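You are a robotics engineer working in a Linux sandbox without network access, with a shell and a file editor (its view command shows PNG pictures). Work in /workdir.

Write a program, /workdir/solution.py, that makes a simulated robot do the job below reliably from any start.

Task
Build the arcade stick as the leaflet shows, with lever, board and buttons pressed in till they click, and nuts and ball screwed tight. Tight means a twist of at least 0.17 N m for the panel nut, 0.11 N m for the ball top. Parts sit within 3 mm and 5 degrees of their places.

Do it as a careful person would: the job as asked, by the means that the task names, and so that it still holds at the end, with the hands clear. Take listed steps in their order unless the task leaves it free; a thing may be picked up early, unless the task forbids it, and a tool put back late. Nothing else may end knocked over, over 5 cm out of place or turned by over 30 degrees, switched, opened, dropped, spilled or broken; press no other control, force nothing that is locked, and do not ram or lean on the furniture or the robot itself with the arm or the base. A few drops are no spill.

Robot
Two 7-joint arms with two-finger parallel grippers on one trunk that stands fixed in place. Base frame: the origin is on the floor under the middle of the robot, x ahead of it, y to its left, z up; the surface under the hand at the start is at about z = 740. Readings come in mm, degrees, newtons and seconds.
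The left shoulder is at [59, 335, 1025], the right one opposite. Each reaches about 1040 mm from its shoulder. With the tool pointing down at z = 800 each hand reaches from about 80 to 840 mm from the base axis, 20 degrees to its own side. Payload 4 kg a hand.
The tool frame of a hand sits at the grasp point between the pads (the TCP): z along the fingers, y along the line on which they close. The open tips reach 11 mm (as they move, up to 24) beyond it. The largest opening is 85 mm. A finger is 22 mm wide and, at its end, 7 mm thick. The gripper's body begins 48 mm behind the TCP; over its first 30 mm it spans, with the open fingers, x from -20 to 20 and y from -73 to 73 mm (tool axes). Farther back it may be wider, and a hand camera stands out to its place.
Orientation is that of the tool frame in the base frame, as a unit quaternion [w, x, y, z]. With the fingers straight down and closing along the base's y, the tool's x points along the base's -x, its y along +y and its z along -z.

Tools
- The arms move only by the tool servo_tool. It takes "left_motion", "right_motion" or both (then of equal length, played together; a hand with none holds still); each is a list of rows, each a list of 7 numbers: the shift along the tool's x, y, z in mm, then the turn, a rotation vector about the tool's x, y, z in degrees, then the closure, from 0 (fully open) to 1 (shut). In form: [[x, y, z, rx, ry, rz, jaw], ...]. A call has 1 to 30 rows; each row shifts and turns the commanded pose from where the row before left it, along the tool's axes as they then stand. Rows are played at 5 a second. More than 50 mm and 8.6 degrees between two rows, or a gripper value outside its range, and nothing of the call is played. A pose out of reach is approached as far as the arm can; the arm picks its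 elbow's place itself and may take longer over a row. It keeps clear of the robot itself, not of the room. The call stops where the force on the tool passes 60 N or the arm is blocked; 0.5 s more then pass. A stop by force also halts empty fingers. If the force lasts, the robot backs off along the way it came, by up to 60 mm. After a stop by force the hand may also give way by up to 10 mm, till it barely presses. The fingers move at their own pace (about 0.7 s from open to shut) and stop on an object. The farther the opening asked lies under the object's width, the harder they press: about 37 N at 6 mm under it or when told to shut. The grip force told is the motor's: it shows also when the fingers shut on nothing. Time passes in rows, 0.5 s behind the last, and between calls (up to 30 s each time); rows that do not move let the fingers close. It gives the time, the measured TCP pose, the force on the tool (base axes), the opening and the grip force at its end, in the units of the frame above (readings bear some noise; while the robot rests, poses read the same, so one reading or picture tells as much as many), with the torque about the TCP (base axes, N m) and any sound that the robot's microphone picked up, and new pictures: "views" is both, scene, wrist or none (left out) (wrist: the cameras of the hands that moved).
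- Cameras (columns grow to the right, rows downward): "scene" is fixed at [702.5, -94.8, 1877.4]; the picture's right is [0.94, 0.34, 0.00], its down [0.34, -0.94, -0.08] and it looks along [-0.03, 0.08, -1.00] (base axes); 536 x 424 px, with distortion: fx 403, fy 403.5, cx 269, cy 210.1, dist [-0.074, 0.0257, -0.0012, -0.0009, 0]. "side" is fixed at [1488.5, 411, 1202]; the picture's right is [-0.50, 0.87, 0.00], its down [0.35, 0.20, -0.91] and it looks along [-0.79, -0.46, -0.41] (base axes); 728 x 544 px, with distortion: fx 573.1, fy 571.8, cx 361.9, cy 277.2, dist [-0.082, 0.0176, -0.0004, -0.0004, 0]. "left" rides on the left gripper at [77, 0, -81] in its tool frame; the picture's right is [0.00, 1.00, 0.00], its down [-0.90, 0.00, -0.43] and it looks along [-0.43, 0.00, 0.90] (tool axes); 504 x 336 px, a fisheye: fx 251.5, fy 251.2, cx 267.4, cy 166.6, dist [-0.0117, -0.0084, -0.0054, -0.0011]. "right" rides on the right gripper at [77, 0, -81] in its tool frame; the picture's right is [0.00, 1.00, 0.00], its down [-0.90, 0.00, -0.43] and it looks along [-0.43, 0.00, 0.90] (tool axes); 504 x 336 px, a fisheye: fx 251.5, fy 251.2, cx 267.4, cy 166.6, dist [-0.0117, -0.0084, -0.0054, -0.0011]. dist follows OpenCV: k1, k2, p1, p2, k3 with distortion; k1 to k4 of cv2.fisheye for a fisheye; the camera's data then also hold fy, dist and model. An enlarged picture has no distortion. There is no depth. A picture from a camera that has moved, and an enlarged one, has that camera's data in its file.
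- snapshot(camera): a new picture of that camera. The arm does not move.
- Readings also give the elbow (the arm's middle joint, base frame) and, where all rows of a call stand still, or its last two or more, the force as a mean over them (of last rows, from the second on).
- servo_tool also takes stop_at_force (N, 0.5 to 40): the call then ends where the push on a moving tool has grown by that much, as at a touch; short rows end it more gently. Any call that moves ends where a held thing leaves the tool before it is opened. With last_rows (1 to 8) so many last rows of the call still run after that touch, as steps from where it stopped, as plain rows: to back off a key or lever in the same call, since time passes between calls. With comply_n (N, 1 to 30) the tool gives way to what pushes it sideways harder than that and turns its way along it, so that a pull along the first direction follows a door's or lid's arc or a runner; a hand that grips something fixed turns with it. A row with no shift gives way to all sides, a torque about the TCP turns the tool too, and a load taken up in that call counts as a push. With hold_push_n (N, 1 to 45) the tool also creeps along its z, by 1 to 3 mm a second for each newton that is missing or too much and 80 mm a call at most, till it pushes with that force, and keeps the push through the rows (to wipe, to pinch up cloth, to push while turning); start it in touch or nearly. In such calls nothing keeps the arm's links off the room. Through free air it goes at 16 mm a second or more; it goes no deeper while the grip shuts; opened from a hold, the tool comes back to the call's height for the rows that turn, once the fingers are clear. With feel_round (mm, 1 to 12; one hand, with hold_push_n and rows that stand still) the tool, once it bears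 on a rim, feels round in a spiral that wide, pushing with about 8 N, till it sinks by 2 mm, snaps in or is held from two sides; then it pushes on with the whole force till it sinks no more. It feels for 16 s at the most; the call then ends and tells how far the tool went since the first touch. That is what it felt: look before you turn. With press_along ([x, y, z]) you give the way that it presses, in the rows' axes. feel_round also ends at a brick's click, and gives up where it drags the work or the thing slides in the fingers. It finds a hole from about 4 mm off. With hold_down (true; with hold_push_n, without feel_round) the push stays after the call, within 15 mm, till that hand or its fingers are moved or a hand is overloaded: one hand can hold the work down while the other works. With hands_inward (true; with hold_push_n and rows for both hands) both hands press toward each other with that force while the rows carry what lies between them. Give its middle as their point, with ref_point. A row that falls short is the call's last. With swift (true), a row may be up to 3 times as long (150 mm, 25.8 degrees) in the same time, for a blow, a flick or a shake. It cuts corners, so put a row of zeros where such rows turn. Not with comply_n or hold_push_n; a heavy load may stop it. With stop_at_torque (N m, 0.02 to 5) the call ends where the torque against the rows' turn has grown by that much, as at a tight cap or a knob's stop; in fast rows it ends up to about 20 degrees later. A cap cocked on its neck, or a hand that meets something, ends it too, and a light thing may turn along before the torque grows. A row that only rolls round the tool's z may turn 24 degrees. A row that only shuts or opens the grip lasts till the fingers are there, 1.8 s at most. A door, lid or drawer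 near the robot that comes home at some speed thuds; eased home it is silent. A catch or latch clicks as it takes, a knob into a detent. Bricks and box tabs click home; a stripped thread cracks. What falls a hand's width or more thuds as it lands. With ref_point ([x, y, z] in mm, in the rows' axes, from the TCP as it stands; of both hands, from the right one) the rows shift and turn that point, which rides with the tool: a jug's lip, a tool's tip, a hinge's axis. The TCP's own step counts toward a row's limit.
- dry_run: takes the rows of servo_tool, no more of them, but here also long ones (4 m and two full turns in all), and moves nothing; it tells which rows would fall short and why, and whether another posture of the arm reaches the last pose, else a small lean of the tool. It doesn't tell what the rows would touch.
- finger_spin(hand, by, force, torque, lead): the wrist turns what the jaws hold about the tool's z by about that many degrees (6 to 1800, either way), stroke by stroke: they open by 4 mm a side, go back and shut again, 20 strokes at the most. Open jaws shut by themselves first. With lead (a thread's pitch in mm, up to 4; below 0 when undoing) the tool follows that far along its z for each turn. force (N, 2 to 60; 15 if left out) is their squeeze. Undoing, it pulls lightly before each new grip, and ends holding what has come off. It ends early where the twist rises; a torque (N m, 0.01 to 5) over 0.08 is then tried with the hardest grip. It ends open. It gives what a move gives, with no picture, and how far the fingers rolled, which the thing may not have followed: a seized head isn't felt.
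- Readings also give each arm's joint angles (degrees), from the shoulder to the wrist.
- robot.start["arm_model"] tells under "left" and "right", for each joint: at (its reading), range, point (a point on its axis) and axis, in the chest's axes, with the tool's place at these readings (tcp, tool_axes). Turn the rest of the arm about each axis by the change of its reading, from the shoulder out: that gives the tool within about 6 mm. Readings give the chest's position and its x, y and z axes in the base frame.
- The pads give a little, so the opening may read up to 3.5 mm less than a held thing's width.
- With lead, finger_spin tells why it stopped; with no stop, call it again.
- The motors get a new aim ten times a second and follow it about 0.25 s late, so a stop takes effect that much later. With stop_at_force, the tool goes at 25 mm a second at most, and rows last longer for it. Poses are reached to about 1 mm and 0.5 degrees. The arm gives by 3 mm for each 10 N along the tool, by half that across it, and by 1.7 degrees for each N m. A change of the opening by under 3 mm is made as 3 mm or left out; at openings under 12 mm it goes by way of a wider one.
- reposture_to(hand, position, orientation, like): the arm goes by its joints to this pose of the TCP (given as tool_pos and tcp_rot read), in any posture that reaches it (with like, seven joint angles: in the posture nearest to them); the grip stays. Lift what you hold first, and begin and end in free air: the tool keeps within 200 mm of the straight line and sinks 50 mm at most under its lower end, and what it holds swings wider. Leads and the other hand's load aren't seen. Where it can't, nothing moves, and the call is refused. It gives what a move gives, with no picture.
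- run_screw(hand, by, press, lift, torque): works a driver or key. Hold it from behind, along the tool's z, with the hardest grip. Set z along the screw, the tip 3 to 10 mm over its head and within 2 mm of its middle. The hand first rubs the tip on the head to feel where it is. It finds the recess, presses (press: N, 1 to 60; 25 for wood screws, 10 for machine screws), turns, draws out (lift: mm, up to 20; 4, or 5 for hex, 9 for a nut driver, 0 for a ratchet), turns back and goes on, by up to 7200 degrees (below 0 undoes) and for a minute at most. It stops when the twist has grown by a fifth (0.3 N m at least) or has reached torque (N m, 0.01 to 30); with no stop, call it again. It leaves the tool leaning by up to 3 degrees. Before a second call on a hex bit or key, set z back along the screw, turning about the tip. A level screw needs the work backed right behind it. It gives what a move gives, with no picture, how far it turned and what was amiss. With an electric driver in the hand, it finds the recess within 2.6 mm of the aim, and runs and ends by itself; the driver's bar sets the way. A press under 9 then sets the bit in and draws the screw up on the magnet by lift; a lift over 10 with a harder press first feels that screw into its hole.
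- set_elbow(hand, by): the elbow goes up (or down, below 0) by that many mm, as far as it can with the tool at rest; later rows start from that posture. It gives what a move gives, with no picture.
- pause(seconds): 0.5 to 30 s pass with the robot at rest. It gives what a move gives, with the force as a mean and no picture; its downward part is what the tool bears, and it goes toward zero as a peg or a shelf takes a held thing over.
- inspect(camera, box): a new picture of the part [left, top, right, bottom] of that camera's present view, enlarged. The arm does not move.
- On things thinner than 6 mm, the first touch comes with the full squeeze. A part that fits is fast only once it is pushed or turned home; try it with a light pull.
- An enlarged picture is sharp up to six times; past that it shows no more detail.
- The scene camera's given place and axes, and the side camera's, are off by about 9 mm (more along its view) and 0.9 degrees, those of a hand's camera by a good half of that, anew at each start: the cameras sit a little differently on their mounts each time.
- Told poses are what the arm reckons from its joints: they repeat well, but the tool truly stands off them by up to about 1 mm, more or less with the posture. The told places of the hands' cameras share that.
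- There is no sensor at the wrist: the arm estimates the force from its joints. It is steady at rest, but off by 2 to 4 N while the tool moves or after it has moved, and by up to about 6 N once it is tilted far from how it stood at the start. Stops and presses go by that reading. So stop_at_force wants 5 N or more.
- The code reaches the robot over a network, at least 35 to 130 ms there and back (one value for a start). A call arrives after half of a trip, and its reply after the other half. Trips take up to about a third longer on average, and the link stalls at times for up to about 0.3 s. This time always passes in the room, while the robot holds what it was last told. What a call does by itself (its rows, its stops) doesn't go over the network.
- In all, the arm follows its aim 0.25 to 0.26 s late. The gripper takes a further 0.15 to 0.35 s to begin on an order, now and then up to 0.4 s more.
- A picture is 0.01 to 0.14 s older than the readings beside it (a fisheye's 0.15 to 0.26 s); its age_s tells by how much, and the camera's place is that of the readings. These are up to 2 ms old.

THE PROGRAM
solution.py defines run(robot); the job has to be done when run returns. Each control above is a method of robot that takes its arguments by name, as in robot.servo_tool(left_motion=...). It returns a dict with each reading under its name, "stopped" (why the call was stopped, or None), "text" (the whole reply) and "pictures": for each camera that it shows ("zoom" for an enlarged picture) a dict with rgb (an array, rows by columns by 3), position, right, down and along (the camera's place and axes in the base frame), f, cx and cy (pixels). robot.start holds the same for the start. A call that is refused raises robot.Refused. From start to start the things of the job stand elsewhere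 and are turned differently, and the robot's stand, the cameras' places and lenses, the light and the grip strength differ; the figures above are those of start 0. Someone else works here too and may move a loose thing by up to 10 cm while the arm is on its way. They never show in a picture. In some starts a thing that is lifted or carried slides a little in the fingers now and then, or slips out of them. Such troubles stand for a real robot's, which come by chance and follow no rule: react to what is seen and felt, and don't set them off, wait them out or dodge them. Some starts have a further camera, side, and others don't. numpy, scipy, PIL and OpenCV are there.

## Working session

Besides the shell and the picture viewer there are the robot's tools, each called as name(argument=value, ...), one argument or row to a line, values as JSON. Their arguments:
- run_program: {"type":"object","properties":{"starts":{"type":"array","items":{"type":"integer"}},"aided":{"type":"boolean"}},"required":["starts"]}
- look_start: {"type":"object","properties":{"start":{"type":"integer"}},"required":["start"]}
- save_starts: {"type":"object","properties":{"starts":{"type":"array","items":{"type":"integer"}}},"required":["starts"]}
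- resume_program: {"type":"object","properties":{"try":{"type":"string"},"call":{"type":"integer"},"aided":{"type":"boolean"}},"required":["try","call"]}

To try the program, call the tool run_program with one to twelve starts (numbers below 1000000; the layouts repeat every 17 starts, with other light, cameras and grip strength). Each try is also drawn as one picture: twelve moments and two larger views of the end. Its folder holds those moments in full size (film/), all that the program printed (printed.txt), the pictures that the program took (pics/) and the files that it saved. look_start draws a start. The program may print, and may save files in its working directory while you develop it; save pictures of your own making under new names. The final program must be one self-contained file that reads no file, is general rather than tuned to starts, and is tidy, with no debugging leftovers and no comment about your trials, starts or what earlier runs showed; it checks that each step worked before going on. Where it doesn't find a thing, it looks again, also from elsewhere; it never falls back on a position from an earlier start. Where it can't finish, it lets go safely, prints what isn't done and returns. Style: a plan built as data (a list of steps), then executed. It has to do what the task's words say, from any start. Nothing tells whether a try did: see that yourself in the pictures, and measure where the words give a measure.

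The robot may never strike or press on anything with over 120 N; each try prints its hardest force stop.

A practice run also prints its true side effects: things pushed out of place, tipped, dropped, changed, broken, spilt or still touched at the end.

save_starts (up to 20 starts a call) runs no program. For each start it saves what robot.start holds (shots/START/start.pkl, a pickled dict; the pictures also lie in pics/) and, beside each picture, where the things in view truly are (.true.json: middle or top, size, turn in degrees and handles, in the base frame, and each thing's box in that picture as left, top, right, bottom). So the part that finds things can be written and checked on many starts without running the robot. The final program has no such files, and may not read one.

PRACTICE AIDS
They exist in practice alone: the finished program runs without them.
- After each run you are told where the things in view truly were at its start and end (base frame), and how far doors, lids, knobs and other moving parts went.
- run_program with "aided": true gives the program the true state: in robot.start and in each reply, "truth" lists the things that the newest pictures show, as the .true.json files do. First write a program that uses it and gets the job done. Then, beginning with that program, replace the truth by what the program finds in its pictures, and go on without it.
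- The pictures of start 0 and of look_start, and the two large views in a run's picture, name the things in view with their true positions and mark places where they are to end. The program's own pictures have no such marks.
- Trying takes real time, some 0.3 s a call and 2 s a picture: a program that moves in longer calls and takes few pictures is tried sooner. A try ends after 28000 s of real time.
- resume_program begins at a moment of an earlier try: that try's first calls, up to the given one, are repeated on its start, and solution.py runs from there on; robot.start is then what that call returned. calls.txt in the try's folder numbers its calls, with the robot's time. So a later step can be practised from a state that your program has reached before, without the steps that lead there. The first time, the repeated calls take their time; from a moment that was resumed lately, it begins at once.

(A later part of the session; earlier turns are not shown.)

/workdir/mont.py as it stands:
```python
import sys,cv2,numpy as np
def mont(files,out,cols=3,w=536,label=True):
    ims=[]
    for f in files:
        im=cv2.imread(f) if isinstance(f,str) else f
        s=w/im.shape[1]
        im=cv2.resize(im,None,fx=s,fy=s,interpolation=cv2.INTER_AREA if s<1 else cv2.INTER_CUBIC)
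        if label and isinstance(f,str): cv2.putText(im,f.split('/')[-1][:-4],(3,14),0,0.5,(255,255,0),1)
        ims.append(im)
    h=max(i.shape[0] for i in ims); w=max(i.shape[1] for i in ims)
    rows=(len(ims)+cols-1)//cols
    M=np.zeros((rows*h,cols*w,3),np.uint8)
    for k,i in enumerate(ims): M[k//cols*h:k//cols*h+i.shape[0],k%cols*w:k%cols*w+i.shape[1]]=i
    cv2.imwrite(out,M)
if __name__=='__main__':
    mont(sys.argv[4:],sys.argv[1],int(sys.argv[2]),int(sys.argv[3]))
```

run_program(
  starts=[34,35,41,45],
)

```text
start 34: the program ran to its end; ended at 506 s after 264 calls; force stops 0; side effects: none; picture: runs/041_start34/film.png
truly, at the start (base frame, mm): arcade stick case middle [716.0, 86.0, 773.0], turned 82.0 degrees; top panel middle [988.0, 0.0, 754.0], turned -180.0 degrees; shaft sleeve middle [503.0, 50.0, 760.0], turned -108.0 degrees; dust cover middle [311.0, -90.0, 746.0], turned 42.0 degrees; lever unit middle [810.0, -151.0, 766.0], turned 115.0 degrees; encoder board middle [1046.0, -307.0, 746.0], turned 132.0 degrees; arcade button middle [361.0, -230.0, 757.0], turned 89.0 degrees; arcade button middle [555.0, 111.0, 757.0], turned 160.0 degrees; arcade button middle [362.0, -16.0, 757.0], turned 12.0 degrees; arcade button middle [247.0, -71.0, 757.0], turned -68.0 degrees; arcade button middle [348.0, 265.0, 757.0], turned -119.0 degrees; arcade button middle [261.0, 159.0, 757.0], turned -170.0 degrees; arcade button middle [417.0, 77.0, 757.0], turned -134.0 degrees; arcade button middle [464.0, -130.0, 757.0], turned -101.0 degrees; small button middle [495.0, 138.0, 753.0], turned 71.0 degrees; small button middle [573.0, 22.0, 753.0], turned 77.0 degrees
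truly, at the end (base frame, mm): arcade stick case middle [616.0, 190.0, 773.0], turned 93.0 degrees; top panel middle [988.0, 0.0, 754.0], turned -180.0 degrees; shaft sleeve middle [503.0, 50.0, 760.0], turned -108.0 degrees; dust cover middle [311.0, -90.0, 746.0], turned 42.0 degrees; lever unit middle [366.0, -162.0, 784.0], turned 58.0 degrees; encoder board middle [1046.0, -307.0, 746.0], turned 132.0 degrees; arcade button middle [361.0, -230.0, 757.0], turned 89.0 degrees; arcade button middle [385.0, 165.0, 757.0], turned 160.0 degrees; arcade button middle [362.0, -16.0, 757.0], turned 12.0 degrees; arcade button middle [247.0, -71.0, 757.0], turned -68.0 degrees; arcade button middle [348.0, 265.0, 757.0], turned -119.0 degrees; arcade button middle [261.0, 159.0, 757.0], turned -170.0 degrees; arcade button middle [417.0, 77.0, 757.0], turned -134.0 degrees; arcade button middle [464.0, -130.0, 757.0], turned -101.0 degrees; small button middle [492.0, 139.0, 753.0], turned 140.0 degrees; small button middle [491.0, -46.0, 757.0], turned 119.0 degrees
set the case out: it found no way there; nothing moved
fit the lever: the lever is not where it was
fit the lever: -0.0023529411764706687 is not a number from 0 to 1
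fit the lever: -0.0023529411764706687 is not a number from 0 to 1
fit the lever: -0.0023529411764706687 is not a number from 0 to 1
fit the lever: -0.0023529411764706687 is not a number from 0 to 1
fit the lever: -0.0023529411764706687 is not a number from 0 to 1
Stopped at 'fit the lever': it went wrong 6 times. Not done: fit the lever, fit the board, fit the panel, fit the nut, fit the nut, fit the red button, fit the red button, fit the yellow button, fit the yellow button, fit the green button, fit the green button, fit the blue button, fit the blue button, fit the small button, fit the small button, fit the sleeve, fit the dust cover, fit the ball, put the leaflet back.
withdraw the hands: -0.0023529411764706687 is not a number from 0 to 1

start 35: the program ran to its end; ended at 543 s after 280 calls; force stops 0; side effects: none; picture: runs/041_start35/film.png
truly, at the start (base frame, mm): arcade stick case middle [670.0, 95.0, 773.0], turned 180.0 degrees; top panel middle [964.0, 155.0, 754.0], turned -163.0 degrees; shaft sleeve middle [228.0, 108.0, 760.0], turned -24.0 degrees; dust cover middle [567.0, 303.0, 746.0], turned -116.0 degrees; lever unit middle [965.0, -228.0, 766.0], turned -14.0 degrees; encoder board middle [754.0, -62.0, 746.0], turned 43.0 degrees; arcade button middle [444.0, 313.0, 757.0], turned 88.0 degrees; arcade button middle [443.0, -62.0, 757.0], turned 68.0 degrees; arcade button middle [385.0, 138.0, 757.0], turned 80.0 degrees; arcade button middle [466.0, 82.0, 757.0], turned -145.0 degrees; arcade button middle [376.0, 254.0, 757.0], turned 67.0 degrees; arcade button middle [613.0, -86.0, 757.0], turned 97.0 degrees; arcade button middle [239.0, -41.0, 757.0], turned 171.0 degrees; arcade button middle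 [307.0, 27.0, 757.0], turned 31.0 degrees; small button middle [371.0, -13.0, 753.0], turned -159.0 degrees; small button middle [574.0, -38.0, 753.0], turned -180.0 degrees
truly, at the end (base frame, mm): arcade stick case middle [581.0, 155.0, 773.0], turned -176.0 degrees; top panel middle [964.0, 155.0, 754.0], turned -163.0 degrees; shaft sleeve middle [228.0, 108.0, 760.0], turned -24.0 degrees; dust cover middle [567.0, 303.0, 746.0], turned -116.0 degrees; lever unit middle [363.0, -135.0, 784.0], turned 121.0 degrees; encoder board middle [754.0, -62.0, 746.0], turned 43.0 degrees; arcade button middle [444.0, 313.0, 757.0], turned 88.0 degrees; arcade button middle [443.0, -62.0, 757.0], turned 68.0 degrees; arcade button middle [385.0, 138.0, 757.0], turned 80.0 degrees; arcade button middle [521.0, -88.0, 757.0], turned -115.0 degrees; arcade button middle [376.0, 254.0, 757.0], turned 67.0 degrees; arcade button middle [613.0, -86.0, 757.0], turned 97.0 degrees; arcade button middle [239.0, -41.0, 757.0], turned 171.0 degrees; arcade button middle [307.0, 27.0, 757.0], turned 31.0 degrees; small button middle [371.0, -13.0, 753.0], turned -159.0 degrees; small button middle [574.0, -38.0, 753.0], turned -180.0 degrees
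fit the lever: the lever has slipped out of the fingers
fit the lever: it found no way there; nothing moved
fit the lever: the lever is not where it was
fit the lever: -0.003529411764705781 is not a number from 0 to 1
fit the lever: -0.003529411764705781 is not a number from 0 to 1
fit the lever: -0.003529411764705781 is not a number from 0 to 1
Stopped at 'fit the lever': it went wrong 6 times. Not done: fit the lever, fit the board, fit the panel, fit the nut, fit the nut, fit the red button, fit the red button, fit the yellow button, fit the yellow button, fit the green button, fit the green button, fit the blue button, fit the blue button, fit the small button, fit the small button, fit the sleeve, fit the dust cover, fit the ball, put the leaflet back.
withdraw the hands: -0.003529411764705781 is not a number from 0 to 1

start 41: the program ran to its end; ended at 275 s after 124 calls; force stops 0; side effects: none; picture: runs/041_start41/film.png
truly, at the start (base frame, mm): arcade stick case middle [686.0, 71.0, 773.0], turned 0.0 degrees; top panel middle [974.0, 102.0, 754.0], turned 177.0 degrees; shaft sleeve middle [708.0, -49.0, 760.0], turned -48.0 degrees; dust cover middle [295.0, -122.0, 746.0], turned 97.0 degrees; lever unit middle [995.0, -142.0, 766.0], turned -3.0 degrees; encoder board middle [824.0, -82.0, 746.0], turned -150.0 degrees; arcade button middle [409.0, 183.0, 757.0], turned -93.0 degrees; arcade button middle [507.0, -15.0, 757.0], turned 98.0 degrees; arcade button middle [331.0, 223.0, 757.0], turned -18.0 degrees; arcade button middle [615.0, -97.0, 757.0], turned -104.0 degrees; arcade button middle [306.0, 18.0, 757.0], turned 72.0 degrees; arcade button middle [391.0, -153.0, 757.0], turned -94.0 degrees; arcade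 button middle [410.0, -57.0, 757.0], turned 94.0 degrees; arcade button middle [474.0, 139.0, 757.0], turned 0.0 degrees; small button middle [372.0, 59.0, 753.0], turned -108.0 degrees; small button middle [506.0, -70.0, 753.0], turned 92.0 degrees
truly, at the end (base frame, mm): arcade stick case middle [622.0, 179.0, 773.0], turned 71.0 degrees; top panel middle [974.0, 102.0, 754.0], turned 177.0 degrees; shaft sleeve middle [708.0, -49.0, 760.0], turned -48.0 degrees; dust cover middle [295.0, -122.0, 746.0], turned 97.0 degrees; lever unit middle [995.0, -142.0, 766.0], turned -3.0 degrees; encoder board middle [824.0, -82.0, 746.0], turned -150.0 degrees; arcade button middle [409.0, 183.0, 757.0], turned -93.0 degrees; arcade button middle [507.0, -15.0, 757.0], turned 98.0 degrees; arcade button middle [331.0, 223.0, 757.0], turned -18.0 degrees; arcade button middle [615.0, -97.0, 757.0], turned -104.0 degrees; arcade button middle [306.0, 18.0, 757.0], turned 72.0 degrees; arcade button middle [391.0, -153.0, 757.0], turned -94.0 degrees; arcade button middle [410.0, -57.0, 757.0], turned 94.0 degrees; arcade button middle [474.0, 139.0, 757.0], turned 0.0 degrees; small button middle [372.0, 59.0, 753.0], turned -108.0 degrees; small button middle [506.0, -70.0, 753.0], turned 92.0 degrees
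set the case out: the case is not where it was
set the case out: -0.0011764705882353343 is not a number from 0 to 1
set the case out: -0.0011764705882353343 is not a number from 0 to 1
set the case out: -0.0011764705882353343 is not a number from 0 to 1
set the case out: -0.0011764705882353343 is not a number from 0 to 1
set the case out: -0.0011764705882353343 is not a number from 0 to 1
Stopped at 'set the case out': it went wrong 6 times. Not done: set the case out, fit the lever, fit the board, fit the panel, fit the nut, fit the nut, fit the red button, fit the red button, fit the yellow button, fit the yellow button, fit the green button, fit the green button, fit the blue button, fit the blue button, fit the small button, fit the small button, fit the sleeve, fit the dust cover, fit the ball, put the leaflet back.
withdraw the hands: -0.0011764705882353343 is not a number from 0 to 1

start 45: the program ran to its end; ended at 421 s after 204 calls; force stops 0; side effects: none; picture: runs/041_start45/film.png
truly, at the start (base frame, mm): arcade stick case middle [708.0, 97.0, 773.0], turned -77.0 degrees; top panel middle [1013.0, 148.0, 754.0], turned -152.0 degrees; shaft sleeve middle [439.0, -188.0, 760.0], turned -68.0 degrees; dust cover middle [387.0, 206.0, 746.0], turned -82.0 degrees; lever unit middle [1028.0, -59.0, 766.0], turned -163.0 degrees; encoder board middle [890.0, -39.0, 746.0], turned 87.0 degrees; arcade button middle [367.0, -156.0, 757.0], turned 178.0 degrees; arcade button middle [417.0, 64.0, 757.0], turned -13.0 degrees; arcade button middle [397.0, -39.0, 757.0], turned 117.0 degrees; arcade button middle [656.0, 348.0, 757.0], turned 162.0 degrees; arcade button middle [476.0, 255.0, 757.0], turned 5.0 degrees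; arcade button middle [491.0, 180.0, 757.0], turned 150.0 degrees; arcade button middle [304.0, -47.0, 757.0], turned -93.0 degrees; arcade button middle [409.0, 267.0, 757.0], turned 10.0 degrees; small button middle [543.0, -51.0, 753.0], turned -46.0 degrees; small button middle [542.0, 30.0, 753.0], turned -61.0 degrees
truly, at the end (base frame, mm): arcade stick case middle [646.0, 263.0, 773.0], turned -93.0 degrees; top panel middle [1013.0, 148.0, 754.0], turned -152.0 degrees; shaft sleeve middle [439.0, -188.0, 760.0], turned -68.0 degrees; dust cover middle [387.0, 206.0, 746.0], turned -82.0 degrees; lever unit middle [697.0, 62.0, 784.0], turned -140.0 degrees; encoder board middle [890.0, -39.0, 746.0], turned 87.0 degrees; arcade button middle [367.0, -156.0, 757.0], turned 178.0 degrees; arcade button middle [417.0, 64.0, 757.0], turned -13.0 degrees; arcade button middle [397.0, -39.0, 757.0], turned 117.0 degrees; arcade button middle [474.0, -16.0, 757.0], turned 132.0 degrees; arcade button middle [476.0, 255.0, 757.0], turned 5.0 degrees; arcade button middle [491.0, 180.0, 757.0], turned 150.0 degrees; arcade button middle [304.0, -47.0, 757.0], turned -93.0 degrees; arcade button middle [409.0, 267.0, 757.0], turned 10.0 degrees; small button middle [543.0, -51.0, 753.0], turned -46.0 degrees; small button middle [542.0, 30.0, 753.0], turned -61.0 degrees
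fit the lever: the lever has slipped out of the fingers
fit the lever: the lever is not where it was
fit the lever: -0.0011764705882353343 is not a number from 0 to 1
fit the lever: -0.0011764705882353343 is not a number from 0 to 1
fit the lever: -0.0011764705882353343 is not a number from 0 to 1
fit the lever: -0.0011764705882353343 is not a number from 0 to 1
Stopped at 'fit the lever': it went wrong 6 times. Not done: fit the lever, fit the board, fit the panel, fit the nut, fit the nut, fit the red button, fit the red button, fit the yellow button, fit the yellow button, fit the green button, fit the green button, fit the blue button, fit the blue button, fit the small button, fit the small button, fit the sleeve, fit the dust cover, fit the ball, put the leaflet back.
withdraw the hands: -0.0011764705882353343 is not a number from 0 to 1
```

```bash
cd /workdir && for s in 34 35 41 45; do echo "=== $s"; grep -E "^##|REFUSED" runs/041_start$s/log.txt | grep -v "is not a number" | cut -c1-190; done
```

```text
=== 34
## survey [] 
## calibrated left [0 0 1 9 2 3 0 0] 3 0.77 [-1.35 1.95 4.43] [-0.16 0.17 0.04]
## calibrated right [0 0 2 9 2 3 0 0] 3 1.12 [-2.83 -0.76 -2.88] [ 0.2 -0.19 -0.07]
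## survey [] 
## checkpoint s1 79
## case ('left', array([-100., 120.]), np.float64(14.999999999999996)) ['ball', 'small button', 'red button']
## stage ball left 35 [ 0. 0. -1.] [ 0. 0. -1.] [325.02 89.99 757.3 ]
## locate ball 0.90 [0.21 1.6 0. ] 0.00 v001
## took ball 34.00 35
## load ball [0.5 0.89] 3.35 [-1.78 0.02 3.46] [-0.06 0.15 0.51] v002
## stage small button left 28 [-0.25 -0.4 -0.88] [-0.73 -0.42 -0.54] [ 280.07 -164.96 740. ]
## locate small button 0.70 [15.49 32.59 0. ] 166.97 v003
## stage small button left 28 [ 0.16 0.44 -0.88] [ 0.73 0.42 -0.54] [489.93 -45.04 740. ]
## locate small button 0.79 [0.77 1.7 0. ] 0.61 v004
## took small button 27.60 28
115 reposture_to left position=[476.2, -52.9, 848.3] REFUSED it found no way there; nothing moved
## TROUBLE set the case out it found no way there; nothing moved
## load small button [0.71 0.52 0.72] 1.57 [-0.27 0.37 -0.28] [-0.05 -0.2  0.03] v005
## load small button [0.74 0.74 0.56] 1.33 [-0.09 -0.17 0.09] [0.02 0.  0.02] v006
## survey []  ball>222@[326, 88, 757]u small button>138@[572, 23, 753]l
## case ('left', array([-100., 120.]), np.float64(14.999999999999993)) ['small button', 'red button']
## stage small button left 39.12 [ 0. 0. -1.] [-0. -0. -1.] [481.53 -59.67 751.59]
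## locate small button 0.48 [12.93 32.54 0. ] 167.33 v007
## stage small button right 28 [ 0.11 0.46 -0.88] [ 0.42 -0.73 -0.54] [489.96 -44.93 740. ]
## locate small button 0.82 [0.11 1.13 0. ] 0.40 v008
## took small button 27.60 28
## load small button [0.72 0.69 0.6 ] 0.06 [-0.51 -0.21 -0.13] [ 0.36 -0.78 0.6 ] v009
## stage red button right 34 [ 0. 0. -1.] [ 0. 0. -1.] [385. 165. 740.]
## locate red button 0.92 [-0.92 -0.  0. ] 0.00 v010
## took red button 33.20 34
## load red button [0.84 0.84 0.71] 1.61 [-0.  0.06 -0.5 ] [ 0.1  0.59 -0.15] v011
## locate case 0.81 [ 3.99 2.96 -2.53] 0.42 v012
## pinched case 4.00 [-1.4 0.8 0.6]
## locate case 0.71 [ 0.49 -5.51 -2.65] 2.24 v013
## checkpoint s2 203
## stage lever right 54.15 [ 0.23 0.34 -0.91] [ 0.2 -0.35 -0.91] [639. -15. 766.]
## locate lever 0.84 [3.19 1.65 0. ] 1.42 v014
## took lever 51.20 54.15
## load lever [0.81 0.68 0.56] 1.13 [ 0.03 -0.42 -0.4 ] [0.29 0.19 0.12] v015
## stage lever left 52 [ 0.47 -0.  -0.88] [-0.44 -0.76 -0.47] [ 295. -180. 740.]
## locate lever 0.78 [ 2.83 -0.66 0. ] 0.02 v016
## took lever 52.00 52
## load lever [0.8 0.81 0.67] 1.06 [-0.37 -0.25 0.09] [-0.16 -0.26 -0.39] v017
## lost lever 0.07 v018
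## TROUBLE fit the lever the lever is not where it was
=== 35
## survey [] 
## calibrated left [0 0 0 9 2 1 0 3] 3 1.59 [ 4.02 -2.48 -4.33] [ 0.21 -0.01 -0.12]
## calibrated right [0 0 0 8 1 1 0 3] 3 0.88 [-1.23 -3.08 5.75] [ 0.02 -0.06 0.03]
## survey []  leaflet>18@[639, -212, 873]u case>16@[668, 93, 773]u panel>17@[962, 153, 754]u lever>21@[961, -229, 766]l board>20@[752, -63, 746]u sleeve>20@[227, 108, 760]u dust cover>15@[56
## checkpoint s1 82
## case ('left', array([-100.,  60.]), np.float64(0.0)) ['nut', 'nut', 'yellow button']
## stage nut left 25.60 [ 0. 0. -1.] [ 0. 0. -1.] [ 295. -165. 740.]
## locate nut 0.92 [0.65 1.69 0. ] 0.00 v001
## took nut 23.00 25.60
## load nut [0.91 0.92 0.92] -0.02 [ 0.42 -0.47 0.3 ] [ 0.  2.55 -0. ] v002
## stage nut left 25.60 [ 0. 0. -1.] [ 0. 0. -1.] [310. 105. 740.]
## locate nut 0.89 [-0.07 -1.68 0. ] 0.00 v003
## took nut 24.80 25.60
## load nut [0.87 0.87 0.87] 0.52 [ 0.05 -0.17 -0.4 ] [-0.07 3.44 0. ] v004
## stage yellow button left 34 [ 0. 0. -1.] [ 0. 0. -1.] [520. -90. 740.]
## locate yellow button 0.79 [ 0.47 -0.59 0. ] 0.00 v005
## took yellow button 33.10 34
## load yellow button [0.66 0.49 0.34] 3.05 [-1.83 0.02 3.05] [-0.17 0.57 -0. ] v006
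## locate case 0.72 [ 0.24 5.03 -0.04] 0.66 v007
## pinched case 4.00 [-0.4 -6.4 1.6]
## locate case 0.75 [ 4.88 1.58 -3.09] 2.97 v008
## checkpoint s2 152
## pinched leaflet 2.90 [0.6 0. 3.6]
## stage lever right 52 [ 0.65 -0.16 -0.74] [-0.  -0.67 -0.74] [ 370. -194. 766.]
## locate lever 0.76 [3.73 0.81 0. ] 0.29 v009
## took lever 51.80 52
## TROUBLE fit the lever the lever has slipped out of the fingers
## survey []  leaflet>52@[639, -264, 873]u case>107@[580, 154, 773]u lever>16@[947, -220, 766]l nut>372@[295, -165, 745]u nut>176@[310, 107, 745]u yellow button>177@[520, -87, 757]u
## stage lever right 52 [ 0.65 -0.16 -0.74] [-0.  -0.67 -0.74] [ 370. -194. 766.]
## locate lever 0.79 [3.81 0.71 0. ] 0.42 v010
## took lever 51.80 52
## load lever [0.54 0.65 0.54] 0.99 [-1.59 -0.24 0.21] [-0.46 -4.66 -0.51] v011
## stage lever right 52 [-0.  -0.47 -0.88] [ 0.44 -0.76 -0.47] [ 355. -210. 740.]
## locate lever 0.81 [-0.43 -6.32 0. ] 1.13 v012
## took lever 51.80 52
221 reposture_to right position=[346.4, -184.5, 853.1] REFUSED it found no way there; nothing moved
## TROUBLE fit the lever it found no way there; nothing moved
## load lever [0.81 0.82 0.81] -0.72 [-0.53 -0.24 -0.36] [-0.21 -0.35 -0.09] v013
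## load lever [0.81 0.86 0.81] -0.99 [ 0.59 0.37 -0.01] [ 0.25 -0.02 0.05] v014
## survey []  lever>582@[369, -156, 766]l
## stage lever left 52 [-0.01 -0.47 -0.88] [ 0.44 -0.76 -0.47] [ 355. -210. 740.]
## locate lever 0.70 [-0.44 -0.23 0. ] 1.14 v015
## took lever 51.80 52
## load lever [0.73 0.6 0.73] 2.80 [-2.55 -0.32 2.92] [-0.53 -0.82 -0.62] v016
## lost lever 0.15 v017
## TROUBLE fit the lever the lever is not where it was
=== 41
## survey [] 
## calibrated left [0 0 2 0 3 0 2 9] 7 1.34 [-2.32 4.32 -2.72] [-0.29 0.15 0.13]
## calibrated right [0 0 3 0 3 0 3 9] 7 1.35 [-2.21 -1.21 -6.76] [0.01 0.15 0.12]
## survey []  leaflet>12@[643, -244, 873]u case>12@[686, 72, 773]u dust cover>13@[294, -123, 746]u ball>13@[378, -260, 757]u nut>14@[538, 273, 745]u small button>13@[370, 58, 753]l red butto
## checkpoint s1 79
## case ('left', array([-60., 140.]), np.float64(89.99999999999999)) ['nut']
## stage nut left 25.60 [ 0. 0. -1.] [ 0. 0. -1.] [445. 15. 740.]
## locate nut 0.86 [ 1.43 -1.96 0. ] 0.00 v001
## took nut 23.20 25.60
## load nut [0.53 0.86 0.8 ] -3.04 [ 0.36 0.24 -2.84] [-0.06 -0.22 0.16] v002
## locate case 0.82 [ 2.66 -1.38 0.67] 0.17 v003
## pinched case 4.00 [0.1 1.3 1.1]
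## lost case 0.29 v004
## TROUBLE set the case out the case is not where it was
=== 45
## survey [] 
## calibrated left [2 0 3 0 0 0 9 3] 6 0.84 [-2.8  1.06 2.03] [-0.28 0.02 0.13]
## calibrated right [9 0 0 2 0 3 2 0] 0 1.38 [6.15 5.66 2.79] [ 0.05 0.15 -0.04]
## survey [] 
## checkpoint s1 79
## case ('left', array([-60., 180.]), np.float64(14.999999999999996)) ['yellow button']
## stage yellow button left 34 [ 0. 0. -1.] [ 0. 0. -1.] [475. -15. 740.]
## locate yellow button 0.92 [ 0.73 -0.12 0. ] 0.00 v001
## took yellow button 33.30 34
## load yellow button [0.77 0.77 0.76] 2.22 [ 0.64 0.02 -0.4 ] [0.1 0.58 0.01] v002
## locate case 0.89 [ 0.6 -0.45 -0.92] 0.09 v003
## pinched case 3.90 [1.8 1.6 2.3]
## locate case 0.85 [-0.49 -5.48 -1.35] 0.39 v004
## checkpoint s2 114
## stage lever right 52 [ 0.8  0.25 -0.54] [ 0.73 0.42 -0.54] [376.89 368.  766. ]
## locate lever 0.79 [ 0.49 -2.24 0. ] 0.02 v005
## took lever 52.10 52
## load lever [0.89 0.89 0.4 ] -0.25 [-1.13 -0.35 0.12] [-0.16 0.38 -0.65] v006
## stage lever left 52 [-0.41 -0.23 -0.88] [ 0.76 0.44 -0.47] [685. 30. 740.]
## locate lever 0.82 [-0.06 -0.07 0. ] 0.43 v007
## took lever 52.10 52
## load lever [0.79 0.79 0.77] 0.35 [ 0.08 -0.42 -0.03] [0.07 2.1 0.05] v008
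## locate lever 0.77 [-0.58 -0.49 0. ] 0.19 v009
## took lever 52.10 52
## TROUBLE fit the lever the lever has slipped out of the fingers
## survey []  case>177@[645, 264, 773]u lever>852@[210, 178, 766]l yellow button>80@[475, -16, 757]u
## stage lever right 52 [ 0. 0. -1.] [-0. 0. -1.] [ 445. -149. 766.]
## lost lever 0.27 v010
## TROUBLE fit the lever the lever is not where it was
```

```bash
cd /workdir && r=runs/041_start; python3 mont.py tmp/m.png 3 520 ${r}34/v003.jpg ${r}34/v007.jpg ${r}34/v018.jpg ${r}35/v017.jpg ${r}41/v004.jpg ${r}45/v010.jpg; sed -n '/v009/,/TROUBLE/p' ${r}45/log.txt | cut -c1-330; sed -n '/v009/,/TROUBLE/p' ${r}35/log.txt | cut -c1-330;  sed -n '/v003/,/TROUBLE/p' ${r}41/log.txt | cut -c1-300
```

```text
## locate lever 0.77 [-0.58 -0.49 0. ] 0.19 v009
169 t365.6 servo_tool left=1r[0.0,0.0,0.0,0.0,0.0,0.0]j0.22 -> l [685.2,29.3,853.0] F[0.5,2.0,1.5] M[-0.32,0.07,-0.07] w66.4 g0.0  
170 t366.9 servo_tool left=3r[-0.8,0.1,40.0,0.0,0.0,-0.2]j0.22 -> l [684.8,29.4,812.8] F[0.3,-0.2,2.0] M[-0.01,0.07,0.07] w66.4 g0.0  
171 t368.9 servo_tool left=7r[0.0,0.0,30.0,0.0,0.0,0.0]j0.22 stop_at_force=12 -> l [684.4,29.7,783.1] F[0.8,0.1,1.2] M[-0.15,0.13,-0.03] w66.4 g0.1  
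172 t370.8 servo_tool left=1r[0.0,0.0,0.0,0.0,0.0,0.0]j1.00 -> l [684.5,29.7,783.3] F[0.8,-0.1,1.5] M[-0.07,0.13,0.0] w52.1 g43.4  
## took lever 52.10 52
173 t372.6 servo_tool left=6r[0.0,0.0,-70.0,0.0,0.0,0.0]j1.00 -> l [684.0,29.8,853.6] F[-1.0,-0.4,-2.5] M[0.0,-0.12,0.05] w52.1 g43.5  
174 t374.3 reposture_to position=[636.0, 289.5, 904.4] -> l [693.5,110.1,872.4] F[0.5,2.0,1.8] M[-0.28,-0.16,-0.07] w41.7 g0.1 q[19,58,0,45,0,76,-66] dq31.8 STOP stopped (left hand): the held thing left the tool; the commanded pose is now the measured one ['stopped (left hand): the held thing left the tool; the commanded pose is
175 t375.7 servo_tool left=4r[0.0,0.0,0.0,0.0,0.0,0.0]j1.00 -> l [692.2,105.6,870.4] F[0.8,1.1,2.0] M[-0.23,0.1,0.03] w0.0 g33.2  
## TROUBLE fit the lever the lever has slipped out of the fingers
## locate lever 0.76 [3.73 0.81 0. ] 0.29 v009
169 t354.8 servo_tool right=1r[0.0,0.0,0.0,0.0,0.0,0.0]j0.22 -> r [934.2,-223.6,833.6] F[0.6,-0.3,2.9] M[-0.24,0.57,-0.09] w66.2 g0.1  
170 t355.8 servo_tool right=2r[-10.8,-2.0,37.2,-0.2,0.0,0.2]j0.22 -> r [950.8,-225.2,798.8] F[1.2,-0.6,2.3] M[-0.09,0.59,-0.11] w66.2 g0.1  
171 t358.0 servo_tool right=8r[0.0,0.0,30.0,-0.0,0.0,0.0]j0.22 stop_at_force=12 -> r [970.2,-230.1,775.6] F[1.6,0.1,2.7] M[-0.29,0.72,-0.05] w66.2 g0.0  
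172 t359.9 servo_tool right=1r[0.0,0.0,0.0,0.0,0.0,0.0]j1.00 -> r [970.3,-229.9,776.0] F[1.7,0.0,2.6] M[-0.24,0.72,-0.06] w51.8 g38.6  
## took lever 51.80 52
173 t362.2 servo_tool right=6r[46.8,-0.0,-52.0,0.0,0.0,0.0]j1.00 -> r [971.0,-229.8,847.2] F[-0.5,-1.3,2.1] M[-0.15,0.5,0.03] w41.8 g0.0 STOP stopped in row 6 (right hand): the held thing left the tool; the commanded pose is now the measured one ['stopped in row 6 (right hand): the held thing left the tool; the commanded pose is
174 t363.6 servo_tool right=4r[0.0,0.0,0.0,0.0,0.0,0.0]j1.00 -> r [970.7,-229.9,847.3] F[0.0,-0.9,1.5] M[-0.18,0.35,-0.02] w0.0 g30.7  
## TROUBLE fit the lever the lever has slipped out of the fingers
## locate case 0.82 [ 2.66 -1.38 0.67] 0.17 v003
105 t237.5 servo_tool left=1r[0.0,0.0,0.0,0.0,0.0,0.0]j0.53 cpu1.0 -> l [684.5,155.9,863.2] F[-1.5,0.0,0.6] M[0.11,-0.27,0.08] w39.6 g0.0  
106 t238.5 servo_tool left=2r[2.9,1.4,25.0,0.0,0.0,0.2]j0.53 -> l [687.7,153.5,838.3] F[-1.0,1.2,2.2] M[-0.2,-0.34,0.05] w39.6 g0.1  
107 t241.1 servo_tool left=10r[0.0,0.0,45.0,0.0,0.0,0.0]j0.53 stop_at_force=10 -> l [687.3,153.9,793.0] F[-0.9,0.3,0.7] M[-0.21,-0.17,0.29] w39.6 g0.0  
108 t242.5 servo_tool left=1r[0.0,0.0,0.0,0.0,0.0,0.0]j1.00 -> l [687.3,154.2,793.1] F[0.1,1.3,1.1] M[-0.23,0.22,0.38] w4.0 g37.6  
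## pinched case 4.00 [0.1 1.3 1.1]
109 t249.1 servo_tool left=30r[-56.5,-56.5,-1.0,0.0,0.0,-34.0]j1.00 stop_at_force=30 -> l [618.3,189.4,794.8] F[2.1,-2.8,-1.6] M[0.14,-0.3,-0.64] w4.3 g38.0  
110 t255.8 servo_tool left=30r[-23.7,-52.1,0.0,0.0,0.0,-35.1]j1.00 stop_at_force=30 -> l [564.5,204.9,795.8] F[3.3,-2.3,0.8] M[-0.06,-0.14,-0.73] w7.2 g41.2  
111 t260.2 servo_tool left=19r[-1.0,-20.0,0.0,0.0,0.0,-21.1]j1.00 stop_at_force=30 -> l [543.7,207.2,796.0] F[3.2,-2.8,2.5] M[-0.18,0.09,-0.92] w10.8 g40.6  
112 t262.0 servo_tool left=1r[0.0,0.0,0.0,0.0,0.0,0.0]j0.53 -> l [543.7,207.3,796.0] F[0.4,0.7,0.5] M[-0.15,-0.1,0.03] w40.0 g0.0  
113 t264.0 servo_tool left=7r[0.0,0.0,-70.0,0.0,0.0,0.0]j0.53 -> l [541.6,210.7,864.5] F[0.4,0.0,-0.9] M[0.11,0.07,0.2] w40.0 g0.1  
114 t265.7 servo_tool left=1r[0.0,0.0,0.0,0.0,0.0,0.0]j0.00 -> l [541.7,210.8,864.3] F[-0.5,0.0,-0.5] M[0.08,-0.01,0.17] w85.1 g0.1  
115 t266.5 servo_tool left=1r[0.0,0.0,0.0,0.0,0.0,0.0]j0.00 -> l [541.7,210.7,864.3] F[-0.5,0.0,-0.4] M[0.09,-0.01,0.17] w85.1 g0.2  
116 tNone snapshot camera=left pic32
## lost case 0.29 v004
## TROUBLE set the case out the case is not where it was
```

View /workdir/tmp/m.png

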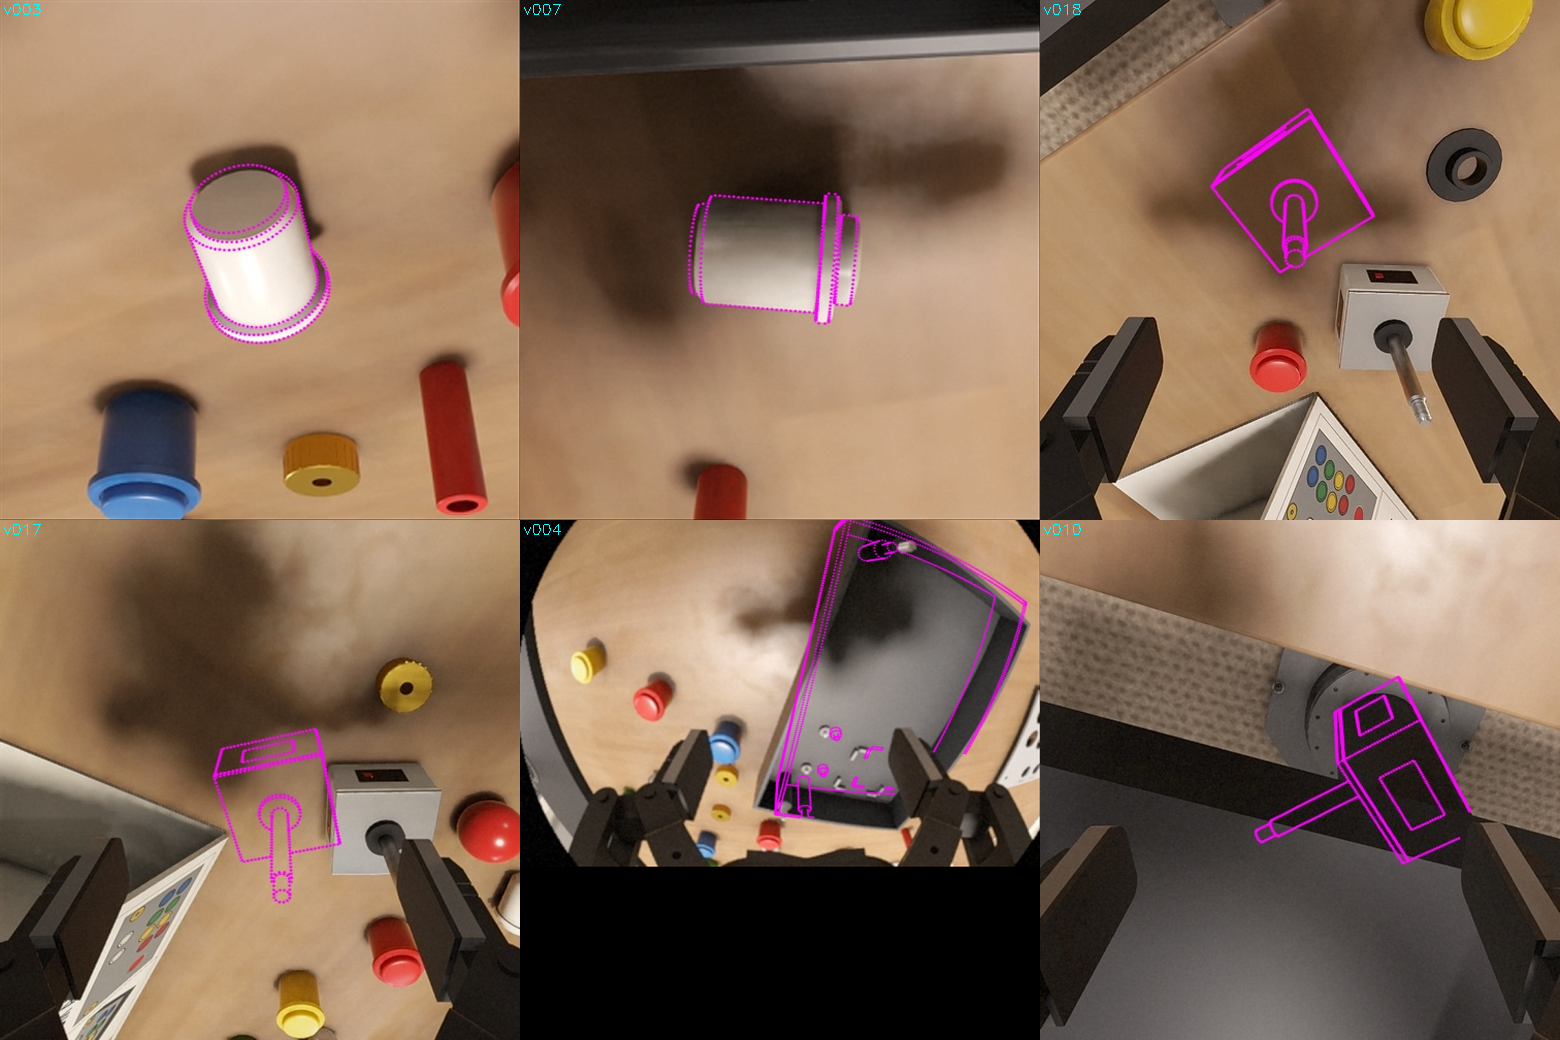

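```bash
cd /workdir && r=runs/041_start; f(){ sed -E "s/ keys\{.*//; s/servo_tool /S /; s/reposture_to position=/R /; s/ M\[[^]]*\]//; s/stop_at_force/saf/; s/(left|right)=//; s/\.0([],])/\1/g" | cut -c1-200; }; sed -n '/v017/,/v018/p' ${r}34/log.txt | f; sed -n '/v016/,/v017/p' ${r}35/log.txt | f; echo; grep -B8 -m1 "REFUSED it found" ${r}34/log.txt | f; grep -B8 -m1 "REFUSED it found" ${r}35/log.txt | f; grep -n -i "refus\|no way" ${r}35/calls.txt | head -3 | cut -c1-400; sed -n 220,222p ${r}35/calls.txt | cut -c1-400; ls ${r}45/pics | tail -24 | tr '\n' ' '
```

```text
## load lever [0.8 0.81 0.67] 1.06 [-0.37 -0.25 0.09] [-0.16 -0.26 -0.39] v017
244 t480.1 S 3r[-48.2,0.2,25.9,0.2,0.3,0.4]j1.00 -> l [300.4,-169.7,790.7] F[-0.5,1,0] w52.0 g38.5  
245 t482.5 S 9r[-20.3,0.1,10.8,0,0,0]j1.00 saf=7 -> l [300.5,-169.6,773.6] F[0.2,0.2,1.2] w52.0 g38.4 STOP stopped in row 9 (left hand): the force on the tool changed by as much as was asked; the comm
246 t483.7 S 1r[0,0,0,0,0,0]j0.22 -> l [300.5,-169.6,773.6] F[-0.1,0.5,1.2] w66.4 g0.1  
247 t485.1 S 4r[0,0,-35,0,0,0]j0.22 -> l [316,-142.4,789.8] F[-0.8,-0.6,0.5] w66.4 g0.1  
248 t486.3 S 3r[39.7,-0.3,-21.2,0,0,0]j0.22 -> l [315.6,-142.5,834.7] F[-0.2,-1,-0.5] w66.4 g0.1  
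249 t488.6 R [381.9, -137, 968.4] -> l [382.2,-136.8,968.2] F[-0.2,-0.4,1.7] w66.4 g0.1 q[-5,47,-63,103,-3,24,98] dq2.1  
250 t491.0 R [324.2, -160.6, 852.5] -> l [324.3,-160.7,852.6] F[0.2,-0.3,0.1] w66.4 g0.1 q[31,45,-31,90,-3,41,123] dq0.8  
251 t493.3 R [295, -180, 852.9] -> l [294.2,-180.1,852.8] F[0.6,0.6,0.4] w66.4 g0.1 q[65,44,0,78,0,58,145] dq0.3  
252 t494.5 S 1r[0,0,0,0,0,0]j0.00 -> l [294.3,-180.1,852.8] F[0.6,0.8,0.4] w85.2 g0.0  
253 t495.3 S 1r[0,0,0,0,0,0]j0.00 -> l [294.3,-180.1,852.8] F[0.8,0.8,0.4] w85.2 g0.2  
254 tNone inspect camera=left box=[135, 35, 406, 307] pic56
## lost lever 0.07 v018
## load lever [0.73 0.6 0.73] 2.80 [-2.55 -0.32 2.92] [-0.53 -0.82 -0.62] v016
260 t513.1 S 3r[-46.5,0.6,22.4,0.5,0.8,0.6]j1.00 -> l [347.5,-198.2,793.7] F[-0.4,-1.7,-1.2] w51.8 g38.4  
261 t515.6 S 9r[-20.5,0.3,10.4,0,0,0]j1.00 saf=7 -> l [348,-198.8,776.4] F[-0.5,-1.8,-0.2] w51.8 g39.2 STOP stopped in row 9 (left hand): the force on the tool changed by as much as was asked; the com
262 t516.8 S 1r[0,0,0,0,0,0]j0.22 -> l [348,-198.8,776.3] F[-0.3,-2.2,-0.2] w66.2 g0.1  
263 t518.2 S 4r[0,0,-35,0,0,0]j0.22 -> l [332.1,-171.7,793] F[-0.2,-0.9,-0.8] w66.2 g0.0  
264 t519.4 S 3r[40.1,-0.4,-20.4,0,0,0]j0.22 -> l [331.8,-171.5,837.5] F[0.2,-1.8,-1.6] w66.2 g0.0  
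265 t520.6 R [338.1, -184.1, 888.4] -> l [337.7,-184.6,889.3] F[-1,-1.5,0.1] w66.2 g0.0 q[64,46,1,135,-3,-69,-1] dq0.4  
266 t523.7 R [377.3, -266.8, 914.6] -> l [377.4,-266.9,915.4] F[0.7,-1.5,-1.7] w66.2 g0.1 q[63,38,1,111,-1,-24,28] dq0.6  
267 t526.8 R [388.2, -286.6, 1025.9] -> l [387.9,-287,1026.2] F[-1.1,0.1,-0.7] w66.2 g0.1 q[62,29,1,87,-2,21,59] dq0.5  
268 t529.8 R [356.7, -213.1, 1183.6] -> l [356.5,-213,1183.9] F[-0.4,-2.2,0.3] w66.2 g0.0 q[61,21,0,63,0,66,88] dq0.4  
269 t532.0 R [355, -210, 852.9] -> l [355.2,-209.8,852.3] F[1.3,0.2,1.1] w66.2 g0.1 q[61,51,-1,62,1,66,88] dq1.3  
270 t533.2 S 1r[0,0,0,0,0,0]j0.00 -> l [355.4,-209.9,853.4] F[1,-0.9,-0.2] w85.3 g0.0  
271 t534.0 S 1r[0,0,0,0,0,0]j0.00 -> l [355.4,-209.9,853.3] F[1,-0.8,-0.2] w85.3 g0.0  
272 tNone inspect camera=left box=[133, 48, 391, 306] pic65
## lost lever 0.15 v017

109 tNone inspect camera=left box=[197, 86, 339, 228] pic32
## locate small button 0.79 [0.77 1.7 0. ] 0.61 v004
110 t246.4 S 1r[0,0,0,0,0,0]j0.51 -> l [480.3,98.6,834.4] F[-0.1,0.7,0.1] w42.4 g0.1  
111 t247.4 S 2r[7.8,-0.7,38.5,-0.3,0,-0.5]j0.51 -> l [485,109.3,797.4] F[-0.4,0.2,1.1] w42.4 g0.1  
112 t249.6 S 8r[-0,0,30,-0,-0,0]j0.51 saf=12 -> l [489.7,122.6,770.5] F[-0.2,0.7,1] w42.4 g0.0  
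113 t251.5 S 1r[0,0,0,0,0,0]j1.00 -> l [489.7,122.5,770.7] F[-0.2,0.7,0.9] w27.6 g38.7  
## took small button 27.60 28
114 t253.3 S 6r[-32.9,-0,-61.8,0,0,0]j1.00 -> l [489.5,123,841] F[0.3,0.9,1.2] w27.6 g38.7  
115 reposture_to left position=[476.2, -52.9, 848.3] REFUSED it found no way there; nothing moved
## locate lever 0.81 [-0.43 -6.32 0. ] 1.13 v012
215 t436.0 S 1r[0,0,0,0,0,0]j0.22 -> r [370.6,-135.1,841.9] F[0.8,-2.2,0.2] w66.2 g0.1  
216 t437.2 S 3r[3.8,0.6,40.6,0.5,0,1]j0.22 -> r [370.6,-150.9,804.3] F[-0.1,-1.1,0.8] w66.2 g0.1  
217 t439.4 S 8r[-0,-0,30,0,-0,0]j0.22 saf=12 -> r [370.4,-164.9,777.8] F[0.9,-1.3,0.4] w66.2 g0.1  
218 t441.3 S 1r[0,0,0,0,0,0]j1.00 -> r [370.4,-164.8,778] F[1.3,-1.2,0.4] w51.8 g38.7  
## took lever 51.80 52
219 t443.1 S 6r[-32.9,0,-61.8,0,0,0]j1.00 -> r [370.3,-164.6,848] F[1.1,-1.4,-1.5] w51.8 g38.8  
220 t447.8 R [335.5, -189.1, 809] -> r [335.3,-189.2,808.4] F[0.2,-1.7,-0.2] w51.8 g38.6 q[67,46,17,112,22,57,-54] dq0.6  
221 reposture_to right position=[346.4, -184.5, 853.1] REFUSED it found no way there; nothing moved
220 447.8 s reposture_to
221 449.9 s servo_tool
222 450.7 s servo_tool
198_zoom.json 198_zoom.png 210_scene.json 210_scene.png 211_zoom.json 211_zoom.png 212_zoom.json 212_zoom.png 213_zoom.json 213_zoom.png 214_zoom.json 214_zoom.png 215_zoom.json 215_zoom.png 216_zoom.json 216_zoom.png 217_zoom.json 217_zoom.png 218_zoom.json 218_zoom.png 219_zoom.json 219_zoom.png 227_zoom.json 227_zoom.png 
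```

```bash
cd /workdir && cat src/b_kin.py; grep -n "reposture" runs/041_start34/log.txt | sed -n '/^1[0-9][0-9]:/p' | cut -c1-220 | head -12
```

```text
# ---------------------------------------------------------------- arm kinematics

WRIST = 309.5
SWIVELS = (0, -25, 25, -55, 55, -90, 90)


class Kinematics:
    """One arm as a chain of axes, from the model that the robot tells at the start."""

    def __init__(self, model, chest):
        self.zero = np.array(model["at"], float)
        self.low, self.high = np.array(model["range"], float).T
        self.points = apply(chest, model["point"])
        self.axes = unit(model["axis"]) @ chest[:3, :3].T
        u, _, vt = np.linalg.svd(np.array(model["tool_axes"], float).T)
        self.home = chest @ frame(u @ vt, model["tcp"])
        self.cross = np.array([np.cross(np.eye(3), a) for a in self.axes])
        self.square = self.cross @ self.cross
        self.shoulder = self.points[1]
        self.senses = np.sign(self.chain(np.zeros(7))[2][0, :, 2])
        self.roll_sense = np.sign(self.axes[6] @ self.home[:3, 2])

    def chain(self, Q):
        """Tool poses, joint points and joint axes for a batch of postures."""
        a = np.radians(np.atleast_2d(Q) - self.zero)[..., None, None]
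        steps = np.eye(3) + np.sin(a) * self.cross + (1 - np.cos(a)) * self.square
        n = len(a)
        R, p = np.tile(np.eye(3), (n, 1, 1)), np.zeros((n, 3))
        points, axes = np.empty((n, 7, 3)), np.empty((n, 7, 3))
        for j in range(7):
            points[:, j], axes[:, j] = R @ self.points[j] + p, R @ self.axes[j]
            R = R @ steps[:, j]
            p = points[:, j] - R @ self.points[j]
        T = np.tile(np.eye(4), (n, 1, 1))
        T[:, :3, :3], T[:, :3, 3] = R @ self.home[:3, :3], R @ self.home[:3, 3] + p
        return T, points, axes

    def solve(self, goals, seeds, rounds=25):
        """Damped least squares from each seed; gives the postures and which of them reach their goal."""
        Q = np.array(np.atleast_2d(seeds), float)
        goals = np.broadcast_to(goals, (len(Q), 4, 4))
        miss = np.full(len(Q), np.inf)
        for _ in range(rounds):
            live = np.flatnonzero(miss > 0.2)
            if not len(live):
                break
            T, points, axes = self.chain(Q[live])
            turn = Rotation.from_matrix(goals[live, :3, :3] @ T[:, :3, :3].transpose(0, 2, 1)).as_rotvec()
            error = np.hstack([goals[live, :3, 3] - T[:, :3, 3], 250 * turn])
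            miss[live] = np.linalg.norm(error, axis=1)
            J = np.concatenate([np.cross(axes, T[:, None, :3, 3] - points), 250 * axes], 2)
            damping = (20 + 8 * miss[live])[:, None, None] * np.eye(6)
            step = np.degrees(J @ np.linalg.solve(J.transpose(0, 2, 1) @ J + damping, error[..., None]))[..., 0]
            Q[live] += step / np.maximum(1, np.abs(step).max(1, keepdims=True) / 25)
            Q[live, 3] = np.maximum(Q[live, 3], 3)
        return Q, miss < 1.0

    def slack(self, Q):
        """Degrees left to the nearest joint limit."""
        return np.minimum(Q - self.low, self.high - Q).min(-1)

    def span(self, goals):
        """Distance from the shoulder to the wrist."""
        return np.linalg.norm(goals[..., :3, 3] - WRIST * goals[..., :3, 2] - self.shoulder, axis=-1)

    def postures(self, goals):
        """For each goal, postures with the elbow swung to several sides: (goal's index, posture) arrays."""
        index = np.repeat(np.arange(len(goals)), len(SWIVELS))
        goals = goals[index]
        Q = np.tile([0.0, 50, 0, 70, 0, 60, 0], (len(index), 1))
        Q[:, 2] = np.resize(SWIVELS, len(Q))
        Q[:, 4] = -0.7 * Q[:, 2]
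        have = self.chain(Q)[1][:, 5] - self.shoulder
        want = goals[:, :3, 3] - WRIST * goals[:, :3, 2] - self.shoulder
        Q[:, 0] = self.senses[0] * np.degrees(np.arctan2(want[:, 1], want[:, 0]) - np.arctan2(have[:, 1], have[:, 0]))
        rest = self.chain(Q)[0][:, :3, :3].transpose(0, 2, 1) @ goals[:, :3, :3]
        Q[:, 6] = self.senses[6] * np.degrees(np.arctan2(rest[:, 1, 0] - rest[:, 0, 1], rest[:, 0, 0] + rest[:, 1, 1]))
        Q, reached = self.solve(goals, Q, 35)
        Q = wrap(Q)
        keep = reached & (self.slack(Q) > 6) & (Q[:, 1] > -25)
        return index[keep], Q[keep]
102:93 t222.9 reposture_to position=[325.1, 89.9, 842.8] -> l [324.7,90.1,842.8] F[0.8,-0.5,0.8] M[-0.02,0.12,-0.01] w34.0 g38.6 q[42,24,0,120,0,36,3] dq0.8  
112:101 t234.3 reposture_to position=[517.9, 173.9, 834.6] -> l [517.6,174.1,834.1] F[-0.2,-1.7,0.6] M[0.1,0.02,0.03] w49.2 g0.0 q[9,46,9,86,-33,68,-41] dq0.4  
118:105 t240.0 reposture_to position=[452.7, 159.1, 812.9] -> l [453.4,158.8,812.5] F[-0.3,-0.3,-0.8] M[-0.03,-0.04,0.01] w85.2 g0.1 q[24,46,-1,87,1,67,1] dq1.1  
119:106 t242.9 reposture_to position=[480.6, 98.7, 834.6] -> l [480.3,98.4,834.4] F[-0.4,0.5,0.0] M[-0.27,-0.06,-0.08] w85.2 g0.1 q[39,45,-9,88,35,65,43] dq0.9  
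130:115 reposture_to left position=[476.2, -52.9, 848.3] REFUSED it found no way there; nothing moved
136:118 t258.2 reposture_to position=[490.0, 122.4, 840.4] cpu0.6 -> l [490.0,121.3,840.2] F[0.4,0.3,1.2] M[-0.25,0.0,0.14] w27.6 g39.4 q[36,44,-9,90,36,64,44] dq1.0  
145:126 t269.2 reposture_to position=[476.8, 448.6, 984.6] -> l [476.2,448.9,984.8] F[0.9,0.1,-0.5] M[0.0,-0.01,0.06] w42.0 g0.1 q[-9,26,-5,88,17,76,22] dq0.7  
146:127 t272.1 reposture_to position=[270.0, 630.0, 1110.0] -> l [269.6,629.8,1110.2] F[0.8,-0.3,0.4] M[0.03,0.0,-0.19] w42.0 g0.1 q[-54,7,1,87,0,86,0] dq2.2  
160:138 t291.5 reposture_to position=[551.0, 434.2, 996.7] cpu15.4 -> l [551.4,434.2,996.2] F[-0.1,0.5,1.1] M[-0.27,0.04,0.03] w42.0 g0.0 q[-12,29,1,78,0,74,-10] dq0.2  
161:139 t294.3 reposture_to position=[571.5, 22.7, 837.5] -> l [571.6,22.7,837.6] F[0.0,0.6,1.0] M[-0.18,-0.05,0.09] w42.0 g0.1 q[30,50,-1,69,1,61,-21] dq1.3  
167:143 t300.0 reposture_to position=[550.8, 435.5, 996.9] cpu0.5 -> l [550.6,435.1,996.8] F[-0.4,0.2,1.5] M[-0.18,-0.04,-0.04] w85.2 g0.1 q[-12,28,0,78,0,74,-10] dq0.9  
168:144 t302.7 reposture_to position=[270.0, 630.0, 1110.0] -> l [270.0,630.1,1110.3] F[0.0,-0.7,0.5] M[-0.05,-0.07,-0.05] w85.2 g0.0 q[-56,7,-1,87,0,86,0] dq0.4  
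```

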